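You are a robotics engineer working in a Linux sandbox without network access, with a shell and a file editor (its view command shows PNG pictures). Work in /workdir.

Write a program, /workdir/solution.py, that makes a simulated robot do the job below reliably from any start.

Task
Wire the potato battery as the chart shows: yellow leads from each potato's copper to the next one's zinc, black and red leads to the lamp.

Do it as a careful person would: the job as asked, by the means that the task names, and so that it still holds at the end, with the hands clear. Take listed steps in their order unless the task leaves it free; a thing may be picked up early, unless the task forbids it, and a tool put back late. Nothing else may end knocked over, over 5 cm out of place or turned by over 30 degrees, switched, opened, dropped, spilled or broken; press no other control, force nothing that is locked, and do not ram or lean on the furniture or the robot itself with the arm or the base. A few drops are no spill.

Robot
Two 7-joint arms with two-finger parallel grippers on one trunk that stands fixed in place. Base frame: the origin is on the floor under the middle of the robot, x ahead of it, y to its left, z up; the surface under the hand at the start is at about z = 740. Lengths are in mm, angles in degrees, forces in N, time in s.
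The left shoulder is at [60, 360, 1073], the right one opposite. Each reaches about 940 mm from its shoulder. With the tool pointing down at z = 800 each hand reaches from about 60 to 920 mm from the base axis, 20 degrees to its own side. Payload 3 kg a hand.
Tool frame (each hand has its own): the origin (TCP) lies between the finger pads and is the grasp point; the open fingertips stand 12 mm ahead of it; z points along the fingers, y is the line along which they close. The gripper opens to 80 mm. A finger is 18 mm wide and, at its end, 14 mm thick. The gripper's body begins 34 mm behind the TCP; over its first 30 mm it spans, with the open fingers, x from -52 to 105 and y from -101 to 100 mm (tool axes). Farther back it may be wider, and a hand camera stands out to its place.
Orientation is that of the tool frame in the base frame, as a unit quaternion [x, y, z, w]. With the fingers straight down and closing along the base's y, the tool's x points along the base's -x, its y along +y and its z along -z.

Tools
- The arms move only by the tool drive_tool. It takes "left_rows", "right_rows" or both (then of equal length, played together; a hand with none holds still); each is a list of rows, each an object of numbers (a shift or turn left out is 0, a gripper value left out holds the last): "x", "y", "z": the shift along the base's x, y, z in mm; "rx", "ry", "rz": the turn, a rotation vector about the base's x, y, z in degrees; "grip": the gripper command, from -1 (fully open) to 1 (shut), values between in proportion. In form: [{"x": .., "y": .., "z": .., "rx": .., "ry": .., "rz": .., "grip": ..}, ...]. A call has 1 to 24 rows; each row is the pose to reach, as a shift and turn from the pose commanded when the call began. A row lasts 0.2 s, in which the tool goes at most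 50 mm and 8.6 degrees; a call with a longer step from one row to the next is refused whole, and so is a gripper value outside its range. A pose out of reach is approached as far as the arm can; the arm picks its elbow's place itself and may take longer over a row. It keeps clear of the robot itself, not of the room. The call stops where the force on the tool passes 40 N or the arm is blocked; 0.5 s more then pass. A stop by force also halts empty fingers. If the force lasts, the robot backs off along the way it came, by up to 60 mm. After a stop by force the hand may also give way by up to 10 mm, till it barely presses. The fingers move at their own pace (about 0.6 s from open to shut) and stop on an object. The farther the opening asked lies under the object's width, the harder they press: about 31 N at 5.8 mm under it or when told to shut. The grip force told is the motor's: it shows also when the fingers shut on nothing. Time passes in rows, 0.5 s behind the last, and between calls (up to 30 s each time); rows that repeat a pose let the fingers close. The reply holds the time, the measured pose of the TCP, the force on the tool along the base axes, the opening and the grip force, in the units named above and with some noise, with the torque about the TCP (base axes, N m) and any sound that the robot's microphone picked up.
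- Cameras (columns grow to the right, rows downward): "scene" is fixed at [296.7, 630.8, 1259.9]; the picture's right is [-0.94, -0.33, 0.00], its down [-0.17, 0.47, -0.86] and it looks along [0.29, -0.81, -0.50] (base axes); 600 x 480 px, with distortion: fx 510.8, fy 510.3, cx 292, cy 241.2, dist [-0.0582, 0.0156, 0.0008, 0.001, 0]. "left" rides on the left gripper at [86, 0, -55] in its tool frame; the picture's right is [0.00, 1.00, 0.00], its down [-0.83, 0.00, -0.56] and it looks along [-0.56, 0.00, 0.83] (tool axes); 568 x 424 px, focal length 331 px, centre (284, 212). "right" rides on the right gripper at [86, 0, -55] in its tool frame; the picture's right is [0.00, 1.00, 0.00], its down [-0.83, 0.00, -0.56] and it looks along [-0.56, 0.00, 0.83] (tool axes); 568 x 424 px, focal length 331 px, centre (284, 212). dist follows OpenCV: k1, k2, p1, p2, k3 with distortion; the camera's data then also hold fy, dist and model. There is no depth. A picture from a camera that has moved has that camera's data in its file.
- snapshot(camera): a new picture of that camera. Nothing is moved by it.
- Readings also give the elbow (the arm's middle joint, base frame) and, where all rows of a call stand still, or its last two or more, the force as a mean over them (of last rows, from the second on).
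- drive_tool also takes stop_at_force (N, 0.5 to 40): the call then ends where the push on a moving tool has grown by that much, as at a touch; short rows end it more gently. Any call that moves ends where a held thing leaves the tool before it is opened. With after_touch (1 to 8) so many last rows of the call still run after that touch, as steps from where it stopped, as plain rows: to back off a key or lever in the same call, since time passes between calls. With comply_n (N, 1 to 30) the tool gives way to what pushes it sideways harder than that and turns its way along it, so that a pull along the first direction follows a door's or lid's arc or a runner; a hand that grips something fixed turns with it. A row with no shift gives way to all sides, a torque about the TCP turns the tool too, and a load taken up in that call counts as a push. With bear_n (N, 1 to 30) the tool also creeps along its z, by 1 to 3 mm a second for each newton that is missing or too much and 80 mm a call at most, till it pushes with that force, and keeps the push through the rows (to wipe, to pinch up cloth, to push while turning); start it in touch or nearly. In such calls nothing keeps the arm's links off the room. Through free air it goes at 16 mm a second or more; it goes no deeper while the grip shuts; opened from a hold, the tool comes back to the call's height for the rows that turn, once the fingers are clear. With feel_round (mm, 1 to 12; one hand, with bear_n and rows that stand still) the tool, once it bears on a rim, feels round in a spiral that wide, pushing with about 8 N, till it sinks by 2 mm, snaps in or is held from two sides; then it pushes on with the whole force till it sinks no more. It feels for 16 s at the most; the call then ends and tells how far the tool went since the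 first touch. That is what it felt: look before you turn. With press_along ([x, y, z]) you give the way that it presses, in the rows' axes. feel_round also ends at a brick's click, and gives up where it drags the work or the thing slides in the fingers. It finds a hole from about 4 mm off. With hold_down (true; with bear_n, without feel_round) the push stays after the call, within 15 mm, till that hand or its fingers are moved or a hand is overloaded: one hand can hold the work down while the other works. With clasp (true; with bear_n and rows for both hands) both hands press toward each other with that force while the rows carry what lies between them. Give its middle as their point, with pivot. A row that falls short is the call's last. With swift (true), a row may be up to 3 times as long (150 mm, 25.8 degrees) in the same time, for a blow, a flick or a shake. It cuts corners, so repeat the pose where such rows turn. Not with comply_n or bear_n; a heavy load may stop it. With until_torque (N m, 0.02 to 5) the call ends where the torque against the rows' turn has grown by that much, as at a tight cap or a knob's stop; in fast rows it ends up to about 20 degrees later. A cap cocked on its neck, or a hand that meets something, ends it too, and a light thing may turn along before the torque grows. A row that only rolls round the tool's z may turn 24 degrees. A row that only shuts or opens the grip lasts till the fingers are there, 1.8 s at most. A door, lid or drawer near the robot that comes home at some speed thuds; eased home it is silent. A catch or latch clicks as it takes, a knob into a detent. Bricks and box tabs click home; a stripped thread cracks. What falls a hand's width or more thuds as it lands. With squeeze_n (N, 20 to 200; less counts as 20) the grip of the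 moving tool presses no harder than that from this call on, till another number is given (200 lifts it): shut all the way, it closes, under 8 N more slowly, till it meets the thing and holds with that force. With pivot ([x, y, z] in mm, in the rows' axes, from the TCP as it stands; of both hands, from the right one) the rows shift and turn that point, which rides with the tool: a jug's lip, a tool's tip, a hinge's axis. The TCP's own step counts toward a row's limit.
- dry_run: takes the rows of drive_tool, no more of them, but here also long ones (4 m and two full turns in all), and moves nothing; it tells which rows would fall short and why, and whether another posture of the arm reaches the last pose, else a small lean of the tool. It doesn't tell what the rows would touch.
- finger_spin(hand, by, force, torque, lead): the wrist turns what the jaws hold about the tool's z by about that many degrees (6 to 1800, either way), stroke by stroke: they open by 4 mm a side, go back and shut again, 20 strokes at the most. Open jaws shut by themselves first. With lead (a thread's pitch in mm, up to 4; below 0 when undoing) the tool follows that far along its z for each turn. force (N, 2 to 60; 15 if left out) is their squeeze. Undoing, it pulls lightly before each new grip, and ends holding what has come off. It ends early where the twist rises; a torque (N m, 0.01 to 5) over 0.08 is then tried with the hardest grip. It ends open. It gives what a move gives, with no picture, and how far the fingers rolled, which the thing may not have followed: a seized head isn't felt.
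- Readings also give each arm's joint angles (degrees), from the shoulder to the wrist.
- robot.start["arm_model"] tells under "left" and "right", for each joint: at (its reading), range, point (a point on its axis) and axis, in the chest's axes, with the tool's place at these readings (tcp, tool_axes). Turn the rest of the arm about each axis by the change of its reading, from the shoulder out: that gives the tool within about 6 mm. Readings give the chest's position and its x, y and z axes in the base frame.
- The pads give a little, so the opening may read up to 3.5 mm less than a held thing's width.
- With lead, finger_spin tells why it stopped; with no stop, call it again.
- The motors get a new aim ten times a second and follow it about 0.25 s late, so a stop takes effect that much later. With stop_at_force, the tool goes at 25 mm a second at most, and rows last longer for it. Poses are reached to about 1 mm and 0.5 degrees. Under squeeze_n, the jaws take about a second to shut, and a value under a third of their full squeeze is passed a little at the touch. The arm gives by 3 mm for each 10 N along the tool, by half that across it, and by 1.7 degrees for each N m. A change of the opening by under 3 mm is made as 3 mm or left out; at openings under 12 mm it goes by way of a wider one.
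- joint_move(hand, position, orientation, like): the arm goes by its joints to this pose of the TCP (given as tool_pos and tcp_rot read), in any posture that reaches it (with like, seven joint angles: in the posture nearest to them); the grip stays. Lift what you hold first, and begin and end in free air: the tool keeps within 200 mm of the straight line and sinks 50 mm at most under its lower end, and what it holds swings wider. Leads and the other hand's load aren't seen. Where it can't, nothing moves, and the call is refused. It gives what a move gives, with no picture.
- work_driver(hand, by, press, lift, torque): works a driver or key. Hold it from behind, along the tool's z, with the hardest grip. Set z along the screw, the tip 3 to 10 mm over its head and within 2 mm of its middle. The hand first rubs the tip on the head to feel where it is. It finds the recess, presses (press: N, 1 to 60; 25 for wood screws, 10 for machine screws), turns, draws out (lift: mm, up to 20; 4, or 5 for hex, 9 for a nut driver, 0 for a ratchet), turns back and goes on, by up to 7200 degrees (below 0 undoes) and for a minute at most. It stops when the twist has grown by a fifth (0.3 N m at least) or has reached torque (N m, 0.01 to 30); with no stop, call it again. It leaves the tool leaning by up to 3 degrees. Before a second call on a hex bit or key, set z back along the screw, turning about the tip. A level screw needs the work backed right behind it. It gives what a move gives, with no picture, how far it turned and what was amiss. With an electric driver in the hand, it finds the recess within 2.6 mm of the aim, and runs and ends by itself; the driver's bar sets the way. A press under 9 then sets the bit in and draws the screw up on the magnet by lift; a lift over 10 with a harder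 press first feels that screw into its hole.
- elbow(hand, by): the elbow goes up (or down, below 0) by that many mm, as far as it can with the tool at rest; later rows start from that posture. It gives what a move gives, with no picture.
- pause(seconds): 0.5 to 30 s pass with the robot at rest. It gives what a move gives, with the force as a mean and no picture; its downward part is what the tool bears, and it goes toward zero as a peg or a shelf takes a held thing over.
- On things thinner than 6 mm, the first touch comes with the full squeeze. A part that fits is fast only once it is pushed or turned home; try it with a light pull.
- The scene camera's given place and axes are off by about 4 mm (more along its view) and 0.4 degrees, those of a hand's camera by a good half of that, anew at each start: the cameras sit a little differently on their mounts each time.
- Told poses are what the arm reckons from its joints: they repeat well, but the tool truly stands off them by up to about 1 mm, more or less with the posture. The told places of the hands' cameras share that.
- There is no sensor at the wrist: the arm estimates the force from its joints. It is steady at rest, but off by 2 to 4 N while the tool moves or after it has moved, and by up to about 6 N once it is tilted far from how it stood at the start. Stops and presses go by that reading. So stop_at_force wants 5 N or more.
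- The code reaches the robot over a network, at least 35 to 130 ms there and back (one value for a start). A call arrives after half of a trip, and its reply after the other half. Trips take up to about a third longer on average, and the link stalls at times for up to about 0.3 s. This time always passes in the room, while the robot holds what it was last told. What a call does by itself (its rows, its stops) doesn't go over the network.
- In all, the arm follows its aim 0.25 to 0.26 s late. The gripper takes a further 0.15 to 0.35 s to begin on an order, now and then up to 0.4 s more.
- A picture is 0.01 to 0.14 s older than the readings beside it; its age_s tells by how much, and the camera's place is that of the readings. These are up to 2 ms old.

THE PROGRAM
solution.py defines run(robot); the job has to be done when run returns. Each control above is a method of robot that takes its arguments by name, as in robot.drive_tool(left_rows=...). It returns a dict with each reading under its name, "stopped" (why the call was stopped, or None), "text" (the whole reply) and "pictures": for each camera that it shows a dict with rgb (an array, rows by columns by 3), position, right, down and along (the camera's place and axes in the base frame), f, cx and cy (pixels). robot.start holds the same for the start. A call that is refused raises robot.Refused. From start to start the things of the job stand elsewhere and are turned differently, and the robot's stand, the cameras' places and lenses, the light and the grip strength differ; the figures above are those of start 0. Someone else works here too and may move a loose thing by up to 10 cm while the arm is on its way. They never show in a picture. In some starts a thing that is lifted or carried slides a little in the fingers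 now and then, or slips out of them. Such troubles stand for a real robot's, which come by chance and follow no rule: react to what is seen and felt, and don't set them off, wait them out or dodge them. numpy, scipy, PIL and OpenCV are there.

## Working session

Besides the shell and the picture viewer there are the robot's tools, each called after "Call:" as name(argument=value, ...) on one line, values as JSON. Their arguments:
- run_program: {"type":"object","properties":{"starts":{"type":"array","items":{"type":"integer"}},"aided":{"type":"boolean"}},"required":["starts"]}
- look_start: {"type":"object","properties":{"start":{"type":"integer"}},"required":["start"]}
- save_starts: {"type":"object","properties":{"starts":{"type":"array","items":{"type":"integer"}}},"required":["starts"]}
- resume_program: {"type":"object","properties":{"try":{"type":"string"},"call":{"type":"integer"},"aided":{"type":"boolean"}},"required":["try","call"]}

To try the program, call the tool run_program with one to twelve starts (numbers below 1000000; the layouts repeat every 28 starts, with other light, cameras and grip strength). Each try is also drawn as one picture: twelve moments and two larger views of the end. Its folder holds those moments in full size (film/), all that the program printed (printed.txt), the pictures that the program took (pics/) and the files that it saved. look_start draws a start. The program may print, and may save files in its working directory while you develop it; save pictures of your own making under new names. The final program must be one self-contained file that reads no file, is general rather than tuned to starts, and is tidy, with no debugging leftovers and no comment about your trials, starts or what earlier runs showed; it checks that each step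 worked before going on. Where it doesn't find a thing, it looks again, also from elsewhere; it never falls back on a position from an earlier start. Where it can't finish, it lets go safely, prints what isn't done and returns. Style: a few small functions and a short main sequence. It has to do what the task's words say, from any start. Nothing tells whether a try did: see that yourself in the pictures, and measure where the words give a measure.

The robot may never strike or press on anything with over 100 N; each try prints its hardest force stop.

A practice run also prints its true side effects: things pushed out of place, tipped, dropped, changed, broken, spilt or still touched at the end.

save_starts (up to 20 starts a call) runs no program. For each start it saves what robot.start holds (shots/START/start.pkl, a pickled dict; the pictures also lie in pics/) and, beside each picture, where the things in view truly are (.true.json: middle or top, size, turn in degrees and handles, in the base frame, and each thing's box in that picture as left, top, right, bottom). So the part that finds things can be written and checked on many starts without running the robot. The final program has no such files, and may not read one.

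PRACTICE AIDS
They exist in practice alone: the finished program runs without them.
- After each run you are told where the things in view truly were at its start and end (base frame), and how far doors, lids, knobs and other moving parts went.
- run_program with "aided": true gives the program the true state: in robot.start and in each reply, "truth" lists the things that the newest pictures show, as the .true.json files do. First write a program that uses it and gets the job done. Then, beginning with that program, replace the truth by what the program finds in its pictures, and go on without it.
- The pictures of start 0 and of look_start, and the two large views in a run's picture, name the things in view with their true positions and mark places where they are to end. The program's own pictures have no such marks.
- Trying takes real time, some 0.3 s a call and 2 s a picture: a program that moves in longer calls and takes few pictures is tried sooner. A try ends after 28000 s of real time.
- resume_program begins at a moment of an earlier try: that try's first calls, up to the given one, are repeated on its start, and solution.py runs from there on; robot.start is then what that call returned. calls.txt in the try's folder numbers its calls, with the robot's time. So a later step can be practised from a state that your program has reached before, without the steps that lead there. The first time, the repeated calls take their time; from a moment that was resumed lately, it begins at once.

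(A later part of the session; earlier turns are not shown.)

```bash
cd /workdir && cat src/85_insert.py src/55_hanging.py src/40_cords.py; cat lay.py devlib.py build.sh mk.sh sn1.py
```

```text
# ---------------------------------------------------------------- plugging in

TRIES = [(0, 0, 0), (0, 0, 0), (1.3, 0, 20), (-1.3, 0, -20), (0, 1.2, 0), (0, -1.2, 0), (2.6, 0, -40), (-2.6, 0, 40),
         (0, 0, 0), (0, 0, 65), (0, 0, -65), (0, 0, 0)]
ROLLS = (5, -5, 10, -10, 15, -15)


def plumb(hand, scenery, held):
    """Tool axes that set the held plug upright, with its strip along the slits."""
    R = upright(hand, scenery)
    R = level_with(R @ held.axis, -Z) @ R
    across, along, _ = R @ held.strip @ scenery.board.R
    return turn(Z, np.degrees(np.arctan(across / (along + 1e-9)))) @ R


def steer(rig, hand, position, R):
    """Goes to a pose and takes out what the joints' friction leaves of the error."""
    rig.move({hand: (position, R)}, 8)
    for _ in range(3):
        error = position - rig.pose(hand)[0]
        if np.linalg.norm(error * [1, 1, 0.5]) > 0.45:
            rig.shift(hand, error)


def hover(rig, hand, scenery, held, hole):
    """Holds the tip just over a hole; returns the plug as it sits in the fingers now."""
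    for _ in range(3):
        R = plumb(hand, scenery, held)
        rig.move({hand: (hole + 14 * Z - R @ held.at(REACH), R)}, 15)
        before, held = held, fit_held(rig.look(hand), rig.pose(hand), held)
        note(rig, 'hold', hand, rig.width(hand), held.score, held.middle, held.axis[0], true_error(rig, held.in_room(rig.pose(hand)), rig.pose(hand)[1]))  # dev
        if not rig.has_plug(hand) or abs(held.axis[0]) > 0.33:
            raise Setback("the plug slipped in the fingers")
        if angle(before.axis, held.axis) < 3 and np.linalg.norm(before.middle - held.middle) < 3:
            break
    return held


def sight(rig, hand, scenery, hole):
    """The hole's place as the hovering hand's camera sees it, once two findings agree."""
    find, (position, R), findings = find_hole if scenery.board.local(hole)[1] < 150 else find_socket, rig.aim[hand], [hole]
    for aside, rise in ((0, 0), (10, 6), (-10, 6), (0, 20)):
        if rise:
            rig.move({hand: (position + aside * R[:, 1] + rise * Z, R)})
        picture = rig.look(hand)
        pixel = find(picture, hole, 3.5)
        note(rig, 'sight', None if pixel is None else (picture.on_level(pixel, hole[2]) - hole) @ R)  # dev
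        if pixel is not None:
            findings.append(picture.on_level(pixel, hole[2]))
            if any(np.linalg.norm(findings[-1] - other) < 1.5 for other in findings[:-1]):
                return findings[-1]
    return hole


def sweep_clear(rig, hand, touch, R, bearing):
    """Draws the tip across the hole just above the surface, to push aside a cord that lies there."""
    aside = turn(Z, bearing) @ X
    rig.move({hand: (touch + 8 * aside + 12 * Z, R)}, 8)
    steer(rig, hand, touch + 8 * aside + 1.2 * Z, R)
    rig.shift(hand, -15 * aside, 3)


def enters(rig, hand, held, touch, R):
    """Presses the tip lightly down from just above where it touches; tells whether it sinks in.

    A strip that sticks in the slit's mouth is rolled to and fro till it is in line.
    """
    steer(rig, hand, touch + 1.8 * Z, R)
    tip, free, roll = rig.aim[hand][0] - 1.8 * Z + R @ held.at(REACH), rig.force(hand), 0

    def press(steps):
        rig.drive({hand: [(tip - depth * Z - turn(Z, by) @ R @ held.at(REACH), turn(Z, by) @ R) for depth, by in steps + steps[-1:]]})
        note(rig, 'probe', steps[-1][0], touch[2] - rig.pose(hand)[0][2], steps[-1][1], rig.force(hand) - free)  # dev
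        return touch[2] - rig.pose(hand)[0][2], (rig.force(hand) - free)[2]

    sunk, push = press([(2, 0), (4, 0), (6, 0)])
    rolls = list(ROLLS) if held.kind == "copper" and sunk > -0.6 else []
    for depth in (8, 10, 12, 14, 16):
        while rolls and push > 7.5 and sunk < 5.2:
            sunk, push = press([(depth - 2, by) for by in np.linspace(roll, rolls[0], 5)[1:]])
            roll = rolls.pop(0)
        if sunk >= 7 or push > (17 if sunk > 2.5 else 7.5):
            break
        sunk, push = press([(depth, roll)])
    return sunk >= 7


def find_way_in(rig, hand, scenery, held, hole):
    """Gets the tip into the hole, with small changes of place and roll from one try to the next."""
    for count, (ahead, aside, spin) in enumerate(TRIES):
        held = hover(rig, hand, scenery, held, hole)
        seen = sight(rig, hand, scenery, hole)
        R = turn(Z, spin * (held.kind == "copper")) @ plumb(hand, scenery, held)
        touch = seen + R @ ([ahead, aside, 0] - held.at(REACH))
        if count:
            sweep_clear(rig, hand, touch, R, 150 * (count - 1))
        if enters(rig, hand, held, touch, R):
            return seen
        note(rig, 'miss')  # dev
        rig.look(hand)  # dev
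        rig.move({hand: (touch + 8 * Z, rig.aim[hand][1])}, 8)
    raise Setback("the plug did not enter its hole")


def push_home(rig, hand, limit):
    """Pushes straight down, giving way sideways, till the plug is heard to snap in or the force is reached."""
    snaps = rig.snaps
    for _ in range(14):
        position, R = rig.aim[hand]
        stopped = rig.drive({hand: [(position + 0.15 * rig.force(hand) * [1, 1, 0] - 2 * Z, R)] * 2})
        if stopped or rig.snaps > snaps or rig.force(hand)[2] > limit:
            break
    note(rig, 'push', rig.snaps > snaps, rig.pose(hand)[0][2], rig.force(hand))  # dev
    lowest = rig.pose(hand)[0]
    rig.drive({hand: [(lowest - 1.5 * Z, R)] * 2})
    note(rig, 'eased', rig.pose(hand)[0][2] - lowest[2], rig.force(hand))  # dev
    return lowest[2]


def press_sleeve(rig, hand, hole):
    """Sets the fingertips round a standing plug's sleeve and presses on its back; tells whether it is home then."""
    rig.grip(hand, 22)
    R, snaps = rig.aim[hand][1], rig.snaps
    rig.shift(hand, (hole[2] + BODY + 26 - rig.aim[hand][0][2]) * Z, 10)
    rig.move({hand: (hole + (BODY + 26) * Z, level_with(R[:, 2], -Z) @ R)}, 10)
    rig.grip(hand, 8)
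    return push_home(rig, hand, 34) < hole[2] + BODY + 13.2 or rig.snaps > snaps


def carry_to(rig, scenery, hand, hole, partner=None):
    """Brings the held plug to just above a hole; the partner hand keeps its offset."""
    R = upright(hand, scenery)
    for rise, step in ((130, 35), (20, 20)):
        goals = {hand: (hole + (GRIP_APART + TIP + rise) * Z, R)}
        if partner:
            goals[partner] = beside(rig, partner, goals[hand][0])
        rig.move(goals, step)


def beside(rig, helper, position):
    """Where the helper holds a lead's second plug while the first is plugged in."""
    return rig.within_reach(helper, (position + 150 * SIDE[helper] * Y + 130 * Z, sideways(helper, V_PITCH)))


# ---------------------------------------------------------------- what hangs in the air

def hanging_cord(pictures, colour, top):
    """Points along the cord of one colour that hangs from a point; the pictures look along y."""
    maps, found = [cord_map(picture, colour) for picture in pictures], []
    for picture, image in zip(pictures, maps):
        rays = picture.ray(crest_pixels(image))[:, None]
        points = picture.eye + rays * (top[1] + np.arange(-90.0, 90)[:, None] - picture.eye[1]) / rays[..., 1:2]
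        score = np.min([other.lookup(seen, points) for other, seen in zip(pictures, maps)], 0)
        score *= (np.abs(points[..., 0] - top[0]) < 90) & (np.abs(points[..., 2] - top[2] + 230) < 200)
        found.append(points[np.arange(len(points)), score.argmax(1)][score.max(1) > 0.45])
    return thin_out(np.concatenate(found))


def hanging_plugs(pictures, cord, kinds):
    """The plugs at a hanging cord's lower ends, the lowest first."""
    ends = [point for point, group in zip(cord, cKDTree(cord).query_ball_point(cord, 9.0)) if point[2] <= cord[group, 2].min()]
    plugs = []
    for end, kind in itertools.product(sorted(ends, key=lambda point: point[2])[:5], kinds):
        plug = fit_at_end(pictures, kind, end, -Z)
        if plug.score > 0.6:
            plugs.append(plug)
    distinct = [plug for plug in plugs if all(np.linalg.norm(plug.middle - other.middle) > 10 or other.score <= plug.score for other in plugs)]
    return sorted(distinct, key=lambda plug: plug.middle[2])


def strip_direction(pictures, plug):
    """The direction of a copper strip's width, from how wide it looks in each picture."""
    first = unit(np.cross(plug.axis, X))
    options = np.array([turn(plug.axis, roll) @ first for roll in range(0, 180, 2)])
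    offsets, shifts, score = np.arange(-8, 8.1, 0.2), np.arange(-1.2, 1.25, 0.1)[:, None], 0
    for picture in pictures:
        across = unit(np.cross(plug.axis, plug.middle - picture.eye))
        patch = picture.lookup(picture.log, plug.at(BODY / 2 + np.arange(7.0, 14, 0.5))[:, None] + offsets[:, None] * across)
        step = np.pad(np.linalg.norm(np.median(patch[:, 4:] - patch[:, :-4], 0), axis=1), 2)
        warm, yellow = patch[..., 0] - patch[..., 1], patch[..., 1] - patch[..., 2]
        copper = np.cumsum(np.median(np.clip((warm - 0.28) / 0.15, -1, 1) * (yellow > warm / 4), 0))
        facing = np.abs(options @ across)
        half = 3.55 * facing + 0.7 * np.sqrt(1 - facing ** 2)
        edges = sum(np.interp(shifts + side * half, offsets, step / (step + 0.25) + side * 0.07 * copper) for side in (-1, 1))
        score = score + (edges - 0.2 * shifts ** 2).max(0)
    return options[score.argmax()]


# ---------------------------------------------------------------- cords

@kept
def cord_map(picture, colour):
    """From 0 to 1: how much each pixel looks like the middle of a cord of that colour."""
    if colour == "yellow":
        value = (picture.yellow - 1.2 * np.maximum(picture.warm - 0.2, 0)) / 0.3
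    elif colour == "red":
        value = (picture.warm - 1.6 * np.maximum(picture.yellow, 0)) / 0.4
    else:
        value = -(picture.light + 1.5 * np.maximum(np.abs(picture.warm) + np.abs(picture.yellow) - 0.2, 0)) / 0.6
    value = cv2.GaussianBlur(value, (0, 0), 1.0)
    ridge = cv2.morphologyEx(value, cv2.MORPH_TOPHAT, cv2.getStructuringElement(cv2.MORPH_ELLIPSE, (13, 13)))
    if colour == "black":
        ridge *= np.abs(picture.warm) + np.abs(picture.yellow) < 0.3
    else:
        ridge *= value > 0.4
    peak = cv2.dilate(ridge, np.ones((5, 5)))
    return ridge / np.maximum(peak, 0.7) * picture.clear


def sweep(pictures, maps, seeds, scenery, rise, pool):
    """Slides each picture's seed pixels along their rays till the other pictures' maps agree.

    Seeds within pool pixels of each other vote together. Returns the points and their scores.
    """
    found, scores = [np.zeros((0, 3))], [np.zeros(0)]
    for picture, pixels in zip(pictures, seeds):
        low = scenery.board.local(picture.on_level(pixels, scenery.table + 20))
        pixels = pixels[(np.abs(low[:, 0] - 35) < 275) & (np.abs(low[:, 1] - 30) < 500)]
        if not len(pixels):
            continue
        points = picture.on_level(pixels[:, None], scenery.table + rise)
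        votes, seen = np.zeros((2,) + points.shape[:2])
        for other, image in zip(pictures, maps):
            if other is not picture and np.linalg.norm(other.eye - picture.eye) < 260:
                shown = scenery.shows(other, points)
                votes += shown * other.lookup(image, points)
                seen += shown
        score = votes / np.maximum(seen + 0.4, 2.4) * (points[..., 2] > scenery.height(points) - 2) - rise / 2000
        near = np.linalg.norm(pixels[:, None] - pixels, axis=2) <= pool
        score = (2 * near @ score / near.sum(1, keepdims=True) + score) / 3
        best = np.arange(len(pixels)), score.argmax(1)
        rival = np.where(np.abs(rise - rise[best[1], None]) > (7 if pool else 25), score, 0).max(1)
        found.append(points[best])
        scores.append(score[best] * (score[best] > rival + 0.07))
    return np.concatenate(found), np.concatenate(scores)


def crest_pixels(image):
    crest = (image >= cv2.dilate(image, np.ones((1, 5)))) | (image >= cv2.dilate(image, np.ones((5, 1))))
    pixels = np.argwhere(crest & (image > 0.6))[:, ::-1]
    return pixels[np.unique(pixels // 3, axis=0, return_index=True)[1]]


def trace_cords(pictures, scenery, colour):
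    """Points along the cords of one colour."""
    maps = [cord_map(picture, colour) for picture in pictures]
    rise = np.r_[np.arange(0.5, 60, 1.0), np.arange(60, 200, 2.0)]
    points, scores = sweep(pictures, maps, [crest_pixels(image) for image in maps], scenery, rise, 7)
    fittings = scenery.board.point([(-45, 186, 0), (0, 186, 8), (45, 186, 0)])
    on_table = np.abs(scenery.board.local(points)[:, 1] - 31) < 482
    return thin_out(points[(scores > 0.5) & on_table & (cKDTree(fittings).query(points)[0] > 17)])


def thin_out(points):
    """Averages the points along each cord and drops stray ones."""
    if len(points) < 10:
        return np.zeros((0, 3))
    groups = [group for group in cKDTree(points).query_ball_point(points, 3.0) if len(group) > 2]
    points = np.array([points[group].mean(0) for group in groups]).reshape(-1, 3)
    points = points[np.unique(points // 2.5, axis=0, return_index=True)[1]]
    return points[piece_sizes(points) > 9]


def piece_sizes(points):
    """For each point, the number of points in its connected piece of cord."""
    _, piece = csgraph.connected_components(links(points))
    return np.bincount(piece)[piece]


def links(points, reach=7.0):
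    tree = cKDTree(points)
    return tree.sparse_distance_matrix(tree, reach).tocsr()
from vw import *
def job_at(run,t):
    sc=load_state(run); job=Job(None,sc)
    try:
        f=open(run+'/jobs.pkl','rb')
        while True:
            u,d=pickle.load(f)
            if u<=t+.5: job.__dict__.update(d)
    except (EOFError,FileNotFoundError): return job
def surveys(run):
    log=read_log(run); out=[]; cur=[]
    for i,m in enumerate(log):
        if m['tag'].startswith('survey'):
            cur.append(i)
            if len(cur)==21: out.append(cur); cur=[]
        else: cur=[]
    return out
def layout_at(run,i):
    idx=[s for s in surveys(run) if s[0]<=i][-1]
    pics=load_run(run,idx=set(idx)); job=job_at(run,pics[0].meta['t'])
    f='/tmp/lay_%s_%d.pkl'%(run.split('/')[-1],idx[0])
    if os.path.exists(f) and not os.environ.get('FRESH'):
        L=Layout.__new__(Layout); L.pictures,L.scenery=pics,job.scenery; L.cords,pl=pickle.load(open(f,'rb')); L.plugs=[]
        for d in pl: p=Plug.__new__(Plug); p.__dict__.update(d); L.plugs.append(p)
    else:
        L=Layout(pics,job.scenery); pickle.dump((L.cords,[p.__dict__ for p in L.plugs]),open(f,'wb'))
    job.layout=L
    return job
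S=1.5
def top(job,z=5):
    sc=job.scenery; xs=np.arange(290,-240,-1/S); ys=np.arange(530,-490,-1/S)
    P=sc.board.point(grid(xs,ys,0)); P[...,2]=np.minimum(sc.height(P),sc.table+50)+2
    best=np.full(P.shape[:2],np.inf); im=np.zeros(P.shape[:2]+(3,),np.uint8)
    for p in job.layout.pictures:
        d=np.linalg.norm((P-p.eye)[...,:2]-[30,0],axis=-1)+1000*~sc.shows(p,P)+1e4*(p.lookup(p.clear,P)<.9); w=d<best
        im[w]=p.lookup(rgb(p),P)[w]; best=np.minimum(best,d)
    return im
def px(job,p):
    l=job.scenery.board.local(p); return int((530-l[1])*S),int((290-l[0])*S)
def draw(job,grasps=(),marks=()):
    im=top(job)
    for c,col in (('yellow',(0,255,255)),('black',(255,0,0)),('red',(255,0,255))):
        for p in job.layout.cords[c]: cv2.circle(im,px(job,p),1,col,-1)
    for p in marks: cv2.circle(im,px(job,p),2,(0,0,255),-1)
    for p in job.layout.plugs:
        cv2.arrowedLine(im,px(job,p.at(-13)),px(job,p.at(31)),(255,255,255),1); cv2.putText(im,p.kind[0]+'/'+str(p.colour)[0],px(job,p.middle),0,.45,(255,255,255),1)
    for k,g in enumerate(grasps):
        cv2.line(im,px(job,g.position-g.R[:,1]*g.opening/2),px(job,g.position+g.R[:,1]*g.opening/2),(0,255,0),1); cv2.putText(im,'%d'%g.cost,px(job,g.target+[8,-6,0]),0,.4,(0,200,0),1)
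    return im
def distinct(gs,n=12):
    out=[]
    for g in gs:
        if all(np.linalg.norm(g.target-o.target)>25 for o in out): out.append(g)
    return out[:n]
def options(run,i,colour='yellow'):
    job=layout_at(run,i); job.unwired=layout_at(run,40).layout.cords['yellow']
    if colour!='red': job.layout.find_zinc(colour,job.scenery.is_hemmed_in)
    F=job.finder(); return job,F.ranked([*F.plug_grasps(colour),*F.cord_grasps(colour,job.unwired)],colour,job.failures)
if __name__=='__main__':
    job,gs=options('runs/'+sys.argv[1],int(sys.argv[2]),*sys.argv[3:])
    for g in distinct(gs): print(job.scenery.board.local(g.target).round(),g.plug and g.plug.kind,round(g.cost),round(g.opening))
    cv2.imwrite('view/a.png',draw(job,distinct(gs)))
FIRST={**{k:'runs/021_start%d'%k for k in range(1,13)},0:'runs/020_start0',13:'runs/025_start13',15:'runs/025_start15',**{k-84:'runs/026_start%d'%k for k in range(100,111)}}
import glob,pickle,sys,time
for _f in sorted(glob.glob('/workdir/src/*.py')): exec(compile(open(_f).read(),_f,'exec'))
np.set_printoptions(precision=2,suppress=True,linewidth=170)
class _R:
    def __init__(s,r,start): s.__dict__['r']=r; s.__dict__['start']=start
    def __getattr__(s,k): return getattr(s.r,k)
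def resumed(robot):
    S=pickle.load(open('/workdir/shots/0/start.pkl','rb'))
    rig=Rig(_R(robot,S)); rig.wait(.5); rig.aim={h:rig.pose(h) for h in HANDS}; return rig
def rep(rig,h,tag=''):
    o=rig.state; note(rig,tag,h,'t',o['t'],(o['stopped'] or '')[:40],o[h+'_tool_pos'],'F',o[h+'_contact_force'],'w',o[h+'_grip_width'],[l[:150] for l in o['text'].split('\n') if 'sound' in l or 'felt' in l or 'heard' in l or 'short' in l])
def truth(rig,cam,name='plug'):
    return [t for t in rig.robot.snapshot(camera=cam).get('truth',[]) if name in t['name']]
def record(rig):
    """logs each picture's meta data (and truth) in order"""
    log=[]; rig.tag='ready'; rig.truth=None
    def look(hand):
        o=rig.robot.snapshot(camera=hand); d=o['pictures'][hand]
        log.append(dict(hand=hand,width=rig.width(hand),corr=rig.correction[hand],tint=rig.tint[hand],truth=o.get('truth'),tag=rig.tag,mark=rig.__dict__.pop('mark',None),t=rig.state['t'],poses={h:rig.pose(h) for h in HANDS}))
        rig.truth=o.get('truth'); rig.nlook=len(log)-1
        with open('looks.pkl','ab') as f: pickle.dump(log[-1],f)
        log[-1]=None
        return Picture(d,hand,rig.pose(hand),rig.width(hand),rig.correction[hand],rig.tint[hand])
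    rig.look=look
def save_state(rig,sc): pickle.dump((rig.correction,rig.tint,sc.board.middle,sc.board.R,{k:v for k,v in sc.__dict__.items() if k!="board"}),open("state.pkl","wb"))
def load_state(run,rig=None):
    c,t,m,R,d=pickle.load(open(run+"/state.pkl","rb")); sc=Scenery.__new__(Scenery); sc.__dict__.update(d); sc.board=Board(m); sc.board.R=R
    if rig: rig.correction,rig.tint=c,t
    return sc
def _fmt(v):
    if isinstance(v,np.ndarray): return '['+' '.join(_fmt(x) for x in v)+']'
    if isinstance(v,(float,np.floating)): return ('%.2f'%v if abs(v)<1.5 else '%.1f'%v).rstrip('0').rstrip('.')
    return str(v)
def note(rig,*a):
    with open('notes.txt','a') as f: print('%4.0f'%rig.state['t'],'#%d'%getattr(rig,'nlook',0),*[_fmt(v) for v in a],file=f)
    if a[0] in ('END',): print(*a,rig.state['t'])
def true_error(rig,plug,R=np.eye(3)):
    T=[t for t in (rig.truth or []) if 'plug' in t['name'] and np.linalg.norm(t['centre']-plug.middle)<30]
    if not T: return ''
    t=min(T,key=lambda t:np.linalg.norm(t['centre']-plug.middle)); s=''
    if plug.kind=='copper' and t['tilt']<12: s=' yaw %d/%d'%(np.degrees(np.arctan2(plug.strip[1],plug.strip[0]))%180,t['yaw']%180)
    return 'err'+_fmt(((plug.at(5.5)-t['centre'])@R).round(1))+' tilt %d/%d'%(angle(plug.axis,-Z),t['tilt'])+s
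def peek(rig,hand,what,holder=None):
    rig.mark=(what,holder or hand); rig.look(hand)
import os
def log_reply(rig):
    o=rig.state; t=o['text']
    if o['stopped'] or 'out of reach' in t: note(rig,'STOP',(o['stopped'] or 'reach '+t.split('as the arm can:')[-1].split('(')[-1])[:70],*[rig.force(h) for h in HANDS])
    for l in t.split('\n'):
        if 'heard' in l and l.strip()!='heard: snap': note(rig,'SOUND',l[:50])
def save_job(job):
    with open('jobs.pkl','ab') as f: pickle.dump((job.rig.state['t'],{k:v for k,v in job.__dict__.items() if k in('filled','home','failures','anchor','free_end','spare_plugs','unwired')}),f)
def load_job(run,rig,t):
    job=Job(rig,load_state(run,rig)); f=open(run+'/jobs.pkl','rb')
    try:
        while True:
            u,d=pickle.load(f)
            if u<=t+.5: job.__dict__.update(d)
    except EOFError: return job
#!/bin/bash
# build.sh dev | final
cd /workdir
if [ "$1" = final ]; then cat src/*.py | grep -v '# dev$' > solution.py
else (cat src/*.py; echo; echo; echo "import pickle"; sed -n '/^np.set_printoptions/,$p' devlib.py) > solution.py; fi
python -m pyflakes solution.py 2>/dev/null; python -c "import ast;ast.parse(open('solution.py').read())"; wc -l solution.py
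#!/bin/bash
# mk.sh snippet.py : dev build + snippet (which redefines run)
cd /workdir; ./build.sh dev >/dev/null; cat $1 >> solution.py; python -c "import ast;ast.parse(open('solution.py').read())"


def run(robot):
    o = robot.pause(seconds=0.5)
    hand = min(HANDS, key=lambda h: o[h + '_tool_pos'][2])
    def show(tag, o, tr=False):
        s = ''
        if tr:
            T = [t for t in robot.snapshot(camera=hand)['truth'] if 'copper' in t['name']]
            t = min(T, key=lambda t: np.linalg.norm(np.array(t['centre']) - o[hand + '_tool_pos']))
            s = 'true %s yaw %.1f tilt %.1f' % (np.round(t['centre'], 1), t['yaw'], t['tilt'])
        print(tag, o[hand + '_tool_pos'], o[hand + '_contact_force'], o[hand + '_torque'], s)
    show('start', o, True)
    z0, at = o[hand + '_tool_pos'][2], 0
    for roll in (3, -3, 6, -6, 9, -9, 12, -12, 0):
        o = robot.drive_tool(**{hand + '_rows': [{'rz': (roll - at) * k} for k in (1 / 3, 2 / 3, 1, 1)]})
        at = roll
        show('roll %d' % roll, o, True)
        if o[hand + '_tool_pos'][2] < z0 - 1.2:
            break
```

```bash
cd /workdir && cat src/30_board.py src/50_plugs.py; cat sm.py vw.py ed.py vi.py
```

```text
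# ---------------------------------------------------------------- the board

def is_potato(picture):
    return (picture.yellow > 0.26) & (picture.warm < 0.17)


def rough_board(pictures):
    """The middle of the six potatoes, or None where they are not in view."""
    xs, ys = np.arange(250.0, 850, 2), np.arange(-500.0, 400, 2)
    seen = share(pictures, is_potato, grid(xs, ys, TABLE + POTATO_TOP))
    pattern = np.full((91, 161), -0.5, np.float32)
    for x, y in POTATOES:
        cv2.ellipse(pattern, (80 + y // 2, 45 + x // 2), (19, 13), 0, 0, 360, 1, -1)
    match = cv2.filter2D(seen, -1, pattern, borderType=cv2.BORDER_CONSTANT)
    i, j = np.unravel_index(match.argmax(), match.shape)
    return np.array([xs[i], ys[j], TABLE + POTATO_TOP]) if match.max() > 0.4 * (pattern > 0).sum() else None


def find_hole(picture, near, reach):
    """The pixel of a potato's hole that lies within reach of a point, or None."""
    steps = np.arange(-reach - 7, reach + 7.1, 0.5)
    points = grid(steps + near[0], steps + near[1], near[2])
    patch = picture.lookup(picture.log, points)
    flesh = np.median(patch.reshape(-1, 3), 0)
    if patch.min() <= 0 or flesh[1] - flesh[2] < 0.2 or flesh[0] - flesh[1] > 0.2:
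        return None
    change = patch - flesh
    weight = np.maximum(-2 * change.mean(2), (change[..., 2] - change[..., 1]) / 0.27)
    labels, count = ndimage.label(weight > 0.55)
    for label in range(1, count + 1):
        spot = labels == label
        if 30 < spot.sum() < 260 and not (spot[[0, -1]].any() or spot[:, [0, -1]].any()):
            mass = np.clip(weight - 0.3, 0, 0.5) * ndimage.binary_dilation(spot, iterations=2)
            middle = (points * mass[..., None]).sum((0, 1)) / mass.sum()
            if np.linalg.norm(middle - near) < reach:
                return picture.project(middle)
    return None


def find_socket(picture, near, reach):
    """The pixel of a lamp's socket within reach of a point, by its concentric rings, or None."""
    steps, bearings = np.arange(-reach, reach + 0.1, 0.25), np.radians(np.arange(0, 360, 15))
    middles = grid(steps + near[0], steps + near[1], near[2]).reshape(-1, 3)
    rings = np.arange(1.0, 5.6, 0.5)[:, None, None] * np.column_stack([np.cos(bearings), np.sin(bearings), 0 * bearings])
    light = picture.lookup(picture.light, middles[:, None, None] + rings)
    roundness = light.mean(2).var(1) / (light.var((1, 2)) + 0.002)
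    return picture.project(middles[roundness.argmax()]) if roundness.max() > 0.6 else None


def find_pads(pictures):
    """The pixels of the middles of an open hand's two dark pads."""
    grey = np.percentile([picture.rgb[300:].mean(2) for picture in pictures], 70, axis=0)
    dark = ndimage.binary_opening(grey < 0.6 * np.median(grey), np.ones((3, 3)))
    labels = ndimage.label(dark)[0]
    pads = [np.bincount(half[half > 0], minlength=1).argmax() for half in np.array_split(labels, 2, axis=1)]
    return np.array([ndimage.center_of_mass(ndimage.binary_fill_holes(labels == pad))[::-1] for pad in pads]) + [0, 300]


class Board:
    """The board's place. Its own axes start in the middle of the potatoes' tops."""

    def __init__(self, middle, yaw=0.0):
        self.middle, self.R = middle, turn(Z, yaw)

    def point(self, local):
        return self.middle + np.asarray(local, float) @ self.R.T

    def local(self, points):
        return (points - self.middle) @ self.R


def calibrate(pictures, middle):
    """Fits the board's place and both cameras' mounts to the holes and the fingers' pads in the pictures."""
    holes = np.array([hole for name, hole in HOLES.items() if name[0].isdigit()], float)
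    prior = np.r_[np.zeros(4), [0.05, 0.05, 0.05, 0.5, 0.5, 0.5] * 2]
    views = [[picture for picture in pictures if picture.hand == hand] for hand in HANDS]
    pads = [(own[0], own[0].pose[0] + PADS @ own[0].pose[1].T, find_pads(own)) for own in views]

    def apply(guess):
        corrections = dict(zip(HANDS, guess[4:].reshape(2, 6)))
        for picture in pictures:
            picture.correct(corrections[picture.hand])
        return Board(middle + guess[:3], guess[3]), corrections

    def misfit(guess, sightings):
        points = apply(guess)[0].point(holes)
        errors = [p.project(points[k]) - pixel for p, k, pixel in sightings] + [(p.project(at) - pixels).ravel() for p, at, pixels in pads] * 4
        return np.concatenate(errors + [prior * guess])

    guess = np.zeros(16)
    for reach in (11, 7, 4):
        points = apply(guess)[0].point(holes)
        sightings = [(p, k, find_hole(p, point, reach)) for p in pictures for k, point in enumerate(points)]
        sightings = [sighting for sighting in sightings if sighting[2] is not None]
        if any(sum(p.hand == hand for p, _, _ in sightings) < 15 for hand in HANDS):
            raise Setback("too few of the board's holes were seen")
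        guess = optimize.least_squares(misfit, guess, args=(sightings,), loss="soft_l1", f_scale=0.7).x
    return apply(guess)


def tint_of(pictures, board):
    """A camera's colour cast, judged by the potatoes."""
    points = board.point([(x, y, 0) for x, y in POTATOES])
    flesh = np.concatenate([(p.lookup(p.log, points) + p.tint)[p.lookup(p.clear, points) > 0.9] for p in pictures])
    return np.median(flesh - flesh[:, 1:2], 0) - [0.09, 0.0, -0.33]


class Scenery:
    """What stands on the table, as a map of heights over the board's axes."""
    XS, YS = np.arange(-340.0, 440, 2), np.arange(-620.0, 680, 2)

    def __init__(self, board, pictures):
        self.board, self.table = board, board.middle[2] - POTATO_TOP
        self.x, self.y = x, y = np.meshgrid(self.XS, self.YS, indexing="ij")
        self.heights = np.full(x.shape, self.table, np.float32)
        self.add((np.abs(x) < 101) & (y > -158) & (y < 221), 20.5)
        self.add((np.abs(x) < 66) & (np.abs(y - 187) < 25), POTATO_TOP + 4)
        self.add(np.hypot(x, y - 187) < 10, POTATO_TOP + 20)
        for px, py in POTATOES:
            self.add(np.abs((x - px) / 29) ** 3 + np.abs((y - py) / 42) ** 3 < 1, POTATO_TOP)
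        self.add(x > 285, 1000)
        self.rack_holes = np.concatenate([self.add_rack(pictures, 1, 6), self.add_rack(pictures, -1, 8)])
        self.add_chart(pictures)

    def add(self, where, height):
        self.heights = np.where(where, np.maximum(self.heights, self.table + height), self.heights).astype(np.float32)

    def level(self, height):
        return self.board.point(grid(self.XS, self.YS, height - POTATO_TOP))

    def add_rack(self, pictures, side, holes):
        """Finds the rack on one side of the board; returns its holes."""
        wood = share(pictures, lambda p: (p.warm > 0.17) & (p.warm < 0.6) & (p.yellow < 0.75 * p.warm + 0.05), self.level(RACK_TOP))
        wood *= (np.abs(self.y - 31 - 280 * side) < 95) & (np.abs(self.x) < 260)
        half = np.array([20 * holes - 6, 21.5])

        def outline(x, y, yaw):
            return np.maximum(np.abs(x * np.cos(yaw) + y * np.sin(yaw)) - half[0], np.abs(y * np.cos(yaw) - x * np.sin(yaw)) - half[1])

        fits = []
        for yaw in np.radians(np.arange(-15, 15.1, 0.75)):
            distance = outline(*np.mgrid[-180:181:2, -80:81:2], yaw)
            match = cv2.filter2D(wood, -1, np.float32((distance < 0) - 0.5 * (distance < 8)))
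            fits.append((match.max(), yaw, np.unravel_index(match.argmax(), match.shape)))
        _, yaw, cell = max(fits)
        self.add(outline(self.x - self.x[cell], self.y - self.y[cell], yaw) < 1, RACK_TOP)
        along = 40 * (np.arange(holes) - (holes - 1) / 2)[:, None] * [np.cos(yaw), np.sin(yaw), 0]
        return self.level(RACK_TOP)[cell] + along @ self.board.R.T

    def add_chart(self, pictures):
        """Finds the chart by the lower edge of its tan panel."""
        tan = share(pictures, lambda p: (p.yellow > 0.17) & (p.warm < 0.3), self.level(52)) > 0.5
        tan = ndimage.binary_opening(tan & (self.x > 118) & (np.abs(self.y - 31) < 330), np.ones((5, 9)))
        edge = np.where(tan.any(0), self.XS[tan.argmax(0)], np.inf)
        if np.isfinite(edge).sum() < 100:
            raise Setback("the chart was not seen")
        inside = edge < np.percentile(edge[np.isfinite(edge)], 30) + 14
        slope, offset = stats.siegelslopes(edge[inside], self.YS[inside])
        first, last = self.YS[inside][[0, -1]]
        behind = self.x - (offset - 16 + slope * self.y)
        self.add((behind > 0) & (np.abs(self.y - (first + last) / 2) < 214), np.minimum(behind * 3.55 + 3, 310))

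    def with_posts(self, tops):
        """The heights, with upright plugs that reach up to the given points."""
        heights = self.heights.copy()
        for top in tops:
            x, y, _ = self.board.local(top)
            heights[np.hypot(self.x - x, self.y - y) < RADIUS + 1] = top[2]
        return heights

    def height(self, points, heights=None):
        cells = (self.board.local(points)[..., 1::-1] - [self.YS[0], self.XS[0]]) / 2
        return np.maximum(sample(self.heights if heights is None else heights, cells, nearest=True), self.table)

    def is_hemmed_in(self, point):
        """Whether a point lies down between the board and the chart or a rack."""
        x, y, _ = self.board.local(point)
        return -130 < x < 160 and abs(y - 31) < 235 and point[2] < self.table + 20

    def shows(self, picture, points):
        """Whether the picture has a free view of the points."""
        rise = (picture.eye - points) / np.maximum(picture.eye[2] - points[..., 2:], 20)
        free = picture.lookup(picture.clear, points) > 0.9
        for climb in (7, 18, 40):
            free &= self.height(points + climb * rise) < points[..., 2] + climb
        return free


# ---------------------------------------------------------------- plugs

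@kept
def plug_map(picture, kind):
    """From 0 to 1: how much each pixel has the colour of such a plug's body."""
    def near(warm, yellow, warm_spread, yellow_spread):
        return np.exp(-(((picture.warm - warm) / warm_spread) ** 2 + ((picture.yellow - yellow) / yellow_spread) ** 2) ** 2 / 2)

    if kind == "copper":
        return near(0.58, 0.62, 0.22, 0.3) * np.clip((picture.light - 3.5) / 0.4, 0, 1)
    if kind == "red":
        return near(1.0, 0.05, 0.42, 0.22)
    if kind == "black":
        return near(0, 0, 0.15, 0.15) * np.clip((4.55 - picture.light) / 0.35, 0, 1)
    return near(0, 0, 0.09, 0.09) * np.clip((picture.light - 3.9) / 0.3, 0, 1)


class Plug:
    """A plug as seen: the middle of its body, its axis (towards the tip) and how well it fits the pictures.

    A copper plug also has the direction of its strip's width; for round pins that is zero.
    """

    def __init__(self, kind, middle, axis, score=0.0, strip=np.zeros(3)):
        self.kind, self.middle, self.axis, self.score, self.strip, self.colour = kind, middle, axis, score, strip, None

    def at(self, along):
        return self.middle + np.multiply.outer(along, self.axis)

    def in_tool(self, pose):
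        return Plug(self.kind, (self.middle - pose[0]) @ pose[1], self.axis @ pose[1], self.score, self.strip @ pose[1])

    def clamped(self):
        """The plug, given in a tool's axes, as the closed pads align it."""
        return Plug(self.kind, self.middle * [1, 0, 1], unit(self.axis * [1, 0, 1]), self.score, self.strip)

    def in_room(self, pose):
        return Plug(self.kind, pose[0] + pose[1] @ self.middle, pose[1] @ self.axis, self.score, pose[1] @ self.strip)


def outline_of_body():
    """Points round the body's outline: along its axis (-1 to 1), across it, and on its end faces' rims."""
    rim = np.radians([15, 35, 55, 125, 145, 165])
    sides = [(along, across, 0) for along in np.linspace(-0.8, 0.8, 5) for across in (-1, 1)]
    return np.array(sides + [(end, np.cos(a), end * np.sin(a)) for end in (-1, 1) for a in rim])


OUTLINE = outline_of_body()


def plug_fit(picture, colour, middles, axes, blur):
    """How well each pose explains one picture, and how much of it the picture shows."""
    view = middles - picture.eye
    gap = blur * np.linalg.norm(view[0]) / picture.f
    across = unit(np.cross(axes, view))
    rim = np.cross(across, axes) * -np.sign((axes * view).sum(1))[:, None]
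    basis = np.stack([axes, across, rim], 1)

    def pixels(local):
        return picture.project(middles[:, None] + np.asarray(local, float) @ basis)

    def contrast(a, b):
        return np.tanh(np.linalg.norm(sample(picture.log, a) - sample(picture.log, b), axis=-1) / 0.5)

    size = np.array([BODY / 2, RADIUS, RADIUS])
    inner, outer, core = pixels(OUTLINE * (size - gap)), pixels(OUTLINE * (size + gap)), pixels(OUTLINE * size * 0.55)
    pin, left, right = (pixels([(BODY / 2 + along, off, 0) for along in (6, 9, 12, 15)]) for off in (0, -5, 5))
    sleeve = pixels([(-BODY / 2 - along, off, 0) for along in (2, 5) for off in (-1.5, 1.5)])
    edge = contrast(inner, outer) + sample(colour, inner) - 0.7 * sample(colour, outer) + 0.5 * sample(colour, core)
    ends = 0.3 * np.minimum(contrast(pin, left), contrast(pin, right)).mean(1) + 0.15 * sample(colour, sleeve).mean(1)
    shown = sample(picture.clear, outer)
    return ((edge * shown).mean(1) + ends * shown.mean(1)) / 2.5, shown.mean(1)


def search(scores, poses, blurs):
    """Draws ever narrower round the best poses (middle and axis); returns the very best and its score."""
    draw = np.random.default_rng(0).normal
    for blur in blurs:
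        poses[:, 3:] = unit(poses[:, 3:])
        score = scores(poses, blur)
        best = poses[np.argsort(-score)[:30]]
        alike = best * np.where(best[:, 3:] @ best[0, 3:] < 0, -1, 1)[:, None] ** [0, 0, 0, 1, 1, 1]
        scatter = np.linalg.cholesky(np.cov(alike.T) + np.diag(np.repeat([0.1, 0.005], 3) ** 2))
        drawn = best[np.minimum(np.abs(draw(size=280) * 10), 29).astype(int)] + 0.7 * draw(size=(280, 6)) @ scatter.T
        poses = np.r_[best, drawn, best * [1, 1, 1, -1, -1, -1]]
    return best[0, :3], best[0, 3:], score.max()


def scattered(middle, axis, spread, lean):
    shifts, leans = np.random.default_rng(1).normal(size=(2, 1200, 3))
    return np.c_[middle + shifts * spread, axis + leans * lean]


def likeness(pictures, kind, middles, axes, blur):
    fits = np.array([plug_fit(picture, plug_map(picture, kind), middles, axes, blur) for picture in pictures])
    return fits[:, 0].sum(0) / np.maximum(fits[:, 1].sum(0), 0.7 * len(pictures))


def fit_plug(pictures, kind, middle, axis, spread, lean):
    """The pose near a guess that explains the pictures' colours best."""
    def scores(poses, blur):
        return likeness(pictures, kind, poses[:, :3], poses[:, 3:], blur) - (poses[:, 3:] @ axis < 0)

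    return Plug(kind, *search(scores, scattered(middle, axis, spread, lean), np.geomspace(np.clip(spread, 1.5, 3.5), 1.2, 9)))


def fit_at_end(pictures, kind, end, along):
    """The plug at a cord's end, where the cord may be kinked."""
    def scores(poses, blur):
        return likeness(pictures, kind, poses[:, :3], poses[:, 3:], blur) - (poses[:, 3:] @ along < -0.1)

    fits = []
    for lean, offsets in ((0.3, [21]), (0.7, [21]), (0.35, [8, -5, -17])):
        poses = scattered(end, along, 4.0, lean)
        poses[:, :3] += np.resize(offsets, (len(poses), 1)) * unit(poses[:, 3:])
        fits.append(search(scores, poses, np.geomspace(3.5, 1.2, 9)))
    return Plug(kind, *max(fits, key=lambda fit: fit[2]))


@functools.lru_cache
def sharp_edges(kind, from_behind):
    """Points on a plug's edges with their outward normals: along the axis, across it, and towards the far front rim."""
    def arc(along, radius, side, degrees):
        return [(along, radius * c, radius * s, 0.72 * s, c, 0.72 * s)
                for c, s in zip(np.cos(np.radians(degrees)), side * np.sin(np.radians(degrees)))]

    def flanks(alongs, radius):
        return [(along, side * radius, 0, 0, side, 0) for along in alongs for side in (-1, 1)]

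    rows = flanks(np.linspace(-9, 11, 5), RADIUS) + arc(13, RADIUS, 1, (25, 45, 65, 115, 135, 155))
    rows += arc(-12.3, 6.3, -1, (20, 35, 50, 130, 145, 160))
    if from_behind:
        rows += arc(-12, 6.3, 1, (45, 75, 105, 135)) + arc(-20.1, 2.4, -1, (20, 45, 135, 160)) + flanks([-18.6], 2.6)
    else:
        rows += arc(13, RADIUS, -1, range(30, 151, 20))
    rows += [(REACH, across, 1.8 * (kind == "copper"), 0.72, 0, 0.72) for across in (-0.3, -0.1, 0.1, 0.3)]
    return np.array(rows + flanks((22, 25.5), 1.7) * (kind != "copper"))


def sharpness(picture, kind, poses, blur):
    """How strongly a close picture changes across the edges of a plug in each pose."""
    middles, axes = poses[:, :3], poses[:, 3:]
    view = middles - picture.eye
    gap, from_behind = blur * np.linalg.norm(view[0]) / picture.f, bool(axes[0] @ view[0] > 0)
    across, edges = unit(np.cross(axes, view)), sharp_edges(kind, from_behind)
    basis = np.stack([axes, across, np.cross(across, axes) * (-1 if from_behind else 1)], 1)
    inner, outer = (picture.lookup(picture.log, middles[:, None] + (edges[:, :3] + k * gap * edges[:, 3:]) @ basis) for k in (-1, 1))
    step = np.linalg.norm(inner - outer, axis=-1)
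    return (step / (step + 0.3)).mean(1)


def sharpen(pictures, plug):
    """The plug's pose, made exact by its edges in close pictures."""
    def scores(poses, blur):
        return np.mean([sharpness(picture, plug.kind, poses, blur) for picture in pictures], 0) - (poses[:, 3:] @ plug.axis < 0.9)

    return Plug(plug.kind, *search(scores, scattered(plug.middle, plug.axis, 1.2, 0.08), np.geomspace(2.5, 0.9, 10)))


def fit_held(picture, pose, plug):
    """A plug between the pads, in the tool's axes; it may have slid or swivelled there from where it was."""
    position, R = pose
    grey = np.exp(-((picture.warm / 0.16) ** 2 + (picture.yellow / 0.16) ** 2) ** 2 / 2)
    colour = grey if plug.kind in ("zinc", "black") else np.clip(picture.warm / 0.2 - 0.75, 0, 1)
    inside = np.r_[box_points((-12, -4, 4), (-4.5, 4.5), [0]), box_points([-12], (-3.5, 3.5), (-4, 4)), box_points((-15, -18), (-2, 2), [0])]

    def scores(poses, blur):
        middles, axes = position + poses[:, :3] @ R.T, poses[:, 3:] @ R.T
        basis = np.stack([axes, np.broadcast_to(R[:, 1], axes.shape), np.cross(axes, R[:, 1])], 1)
        filled = picture.lookup(colour, middles[:, None] + inside @ basis).mean(1)
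        skew = 0.004 * poses[:, 1] ** 2 + 12 * poses[:, 4] ** 2 + (poses[:, 3:] @ plug.axis < 0.6)
        return sharpness(picture, plug.kind, np.c_[middles, axes], blur) + 0.4 * (filled - 1) - skew

    def unmoved(poses, blur):
        change = (poses - np.r_[plug.middle, plug.axis]) * [1, 0, 1, 33, 0, 33]
        return scores(poses, blur) + 0.055 - 0.01 * (change ** 2).sum(1)

    fits = []
    for judge, swivel, spread in ((unmoved, 0, 0.8), (scores, 0, 1.5), (scores, 0, 4.0), (scores, -16, 3.0), (scores, 16, 3.0)):
        M = turn(Y, swivel)
        poses = scattered(M @ plug.middle, M @ plug.axis, [spread, 0.6, spread], [0.03 * spread, 0.005, 0.03 * spread])
        fits.append(search(judge, poses, np.geomspace(2.2, 0.9, 10)))
    return Plug(plug.kind, *max(fits, key=lambda fit: fit[2]), plug.strip)


def blob_map(picture, kind, distance):
    """Peaks at 1 in the middle of patches that have a plug's colour and are at least as wide."""
    colour, size = plug_map(picture, kind), 3.5 * picture.f / distance
    return (cv2.GaussianBlur(colour, (0, 0), size) - cv2.GaussianBlur(colour, (0, 0), 4 * size)) * 1.6 * picture.clear
import sys,glob,re
# sm.py run-prefix [starts]: compact summary of notes
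for r in sorted(glob.glob('runs/%s_start*'%sys.argv[1]),key=lambda r:int(r.split('start')[1])):
    if sys.argv[2:] and r.split('start')[1] not in sys.argv[2:]: continue
    out=[];felt=0;blind=0
    try: lines=open(r+'/notes.txt').read().split('\n')
    except FileNotFoundError: continue
    for l in lines:
        w=l.split()
        if len(w)<3: continue
        k=w[2]
        if k=='GRASP': out.append('\n %s%s %s%s %s%s'%(w[0],w[1],w[3][0],w[4][0].upper(),re.search(r"\] (\S+) \[",l).group(1)[:3].replace('Non',''),l[l.rindex('['):l.rindex(']')+1]))
        elif k in('felt','miss'): felt+=1
        elif k=='sight' and w[3]=='None': blind+=1
        elif k=='push' and w[3]=='False': out.append('ns')
        elif k=='SEATED': out.append(w[3]+('(%dm)'%felt if felt else '')); felt=blind=0
        elif k=='STOP':
            if 'reach' not in l and 'touch' not in l and 'grown' not in l: out.append('[STOP %s]'%' '.join(w[3:])[:60])
        elif k=='SETBACK':
            s=' '.join(w[3:]); s='reach' if 'out of reach' in s else s.replace('the ','').replace('a ','')[:28]; out.append('[%s %s]'%(w[1],s)); felt=blind=0
        elif k.isupper(): out.append('[%s %s]'%(w[1],' '.join(w[2:])[:40]))
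        elif k in('recatch','regrip'): out.append(k+w[1])
    print(r.split('/')[1],' '.join(out))
from data import *
from tile import tile
def label(p,s):
    i=cv2.resize(rgb(p),None,fx=s,fy=s,interpolation=cv2.INTER_AREA if s<1 else cv2.INTER_CUBIC); cv2.putText(i,p.file.split('start')[1].split('/')[0]+' '+p.meta['tag']+' '+os.path.basename(p.file)[:-4],(4,14),0,.42,(0,255,0),1); return i
if __name__=='__main__':
    # vw.py cols scale regex runs...
    import re
    ims=[label(p,float(sys.argv[2])) for r in sys.argv[4:] for p in load_run(r,lambda t:re.match(sys.argv[3],t))]
    print(len(ims)); cv2.imwrite('view/a.png',tile(ims,int(sys.argv[1])))
def sub(f,a,b,n=1):
    f=f if '/' in f or f.endswith('.py') else __import__('glob').glob('/workdir/src/%s_*.py'%f)[0]
    s=open(f).read(); assert s.count(a)>=1,(f,a); open(f,'w').write(s.replace(a,b) if n==0 else s.replace(a,b,n))
def between(f,a,b,new):
    f=f if '/' in f or f.endswith('.py') else __import__('glob').glob('/workdir/src/%s_*.py'%f)[0]
    s=open(f).read(); i=s.index(a); j=s.index(b,i) if b else len(s); open(f,'w').write(s[:i]+new+s[j:])
from vw import *
# vi.py run cols scale i j a-b ...   (look indices as in notes.txt)
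idx=[k for a in sys.argv[4:] for k in (range(int(a.split('-')[0]),int(a.split('-')[1])+1) if '-' in a else [int(a)])]
ims=[]
for p in load_run('runs/'+sys.argv[1],idx=set(idx)):
    i=cv2.resize(rgb(p),None,fx=float(sys.argv[3]),fy=float(sys.argv[3]),interpolation=cv2.INTER_AREA); cv2.putText(i,'#%d %s %d'%(p.meta['i'],p.hand,p.meta['t']),(4,14),0,.45,(0,255,0),1); ims.append(i)
cv2.imwrite('view/a.png',tile(ims,int(sys.argv[2])))
```

```bash
cd /workdir; ls runs | tail -30; python sm.py 032 132 | cut -c1-260 | tail -50
```

```text
026_start101
026_start102
026_start103
026_start104
026_start105
026_start106
026_start107
026_start108
026_start109
026_start110
027_start102
028_start102
029_start102
030_start109
031_start19
031_start40
031_start48
032_start112
032_start114
032_start117
032_start118
032_start120
032_start124
032_start126
032_start128
032_start129
032_start130
032_start131
032_start132
033_start132
032_start132 
 100#53 yR [139 -138 -38] 2Zn 1Cu 
 401#114 yR [-38 -185 -18] 2Cu 3Zn 
 677#175 yR cop[-174 238 -41] 4Zn 3Cu 
 957#233 yR [177 -234 -36] 5Zn 4Cu 
 1217#291 yR [-155 -33 -32] 6Zn 5Cu(1m) 
 1494#355 bL [-172 121 -44] 1Zn black 
 1759#405 rL cop[1 287 -8] red [#477 plug did not enter its hole] 
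 2176#500 rL [-108 164 -28] [STOP stopped in row 9 (left hand): the force on the tool changed ] [#501 hand met something above lea] 
 2250#524 rL [-107 164 -27] [STOP stopped in row 9 (left hand): the force on the tool changed ] [#525 hand met something above lea] 
 2322#548 rL [-94 162 -12] [#549 free plug has to be laid dow] 
 2405#572 rL [-83 96 9] [#573 free plug has to be laid dow] [#596 lead's free plug was not see] [#619 lead's free plug was not see] [#642 lead's free plug was not see] [#665 lead's free plug was not see] [#688 lead's free plug was not see] [#711 lead's free pl
```

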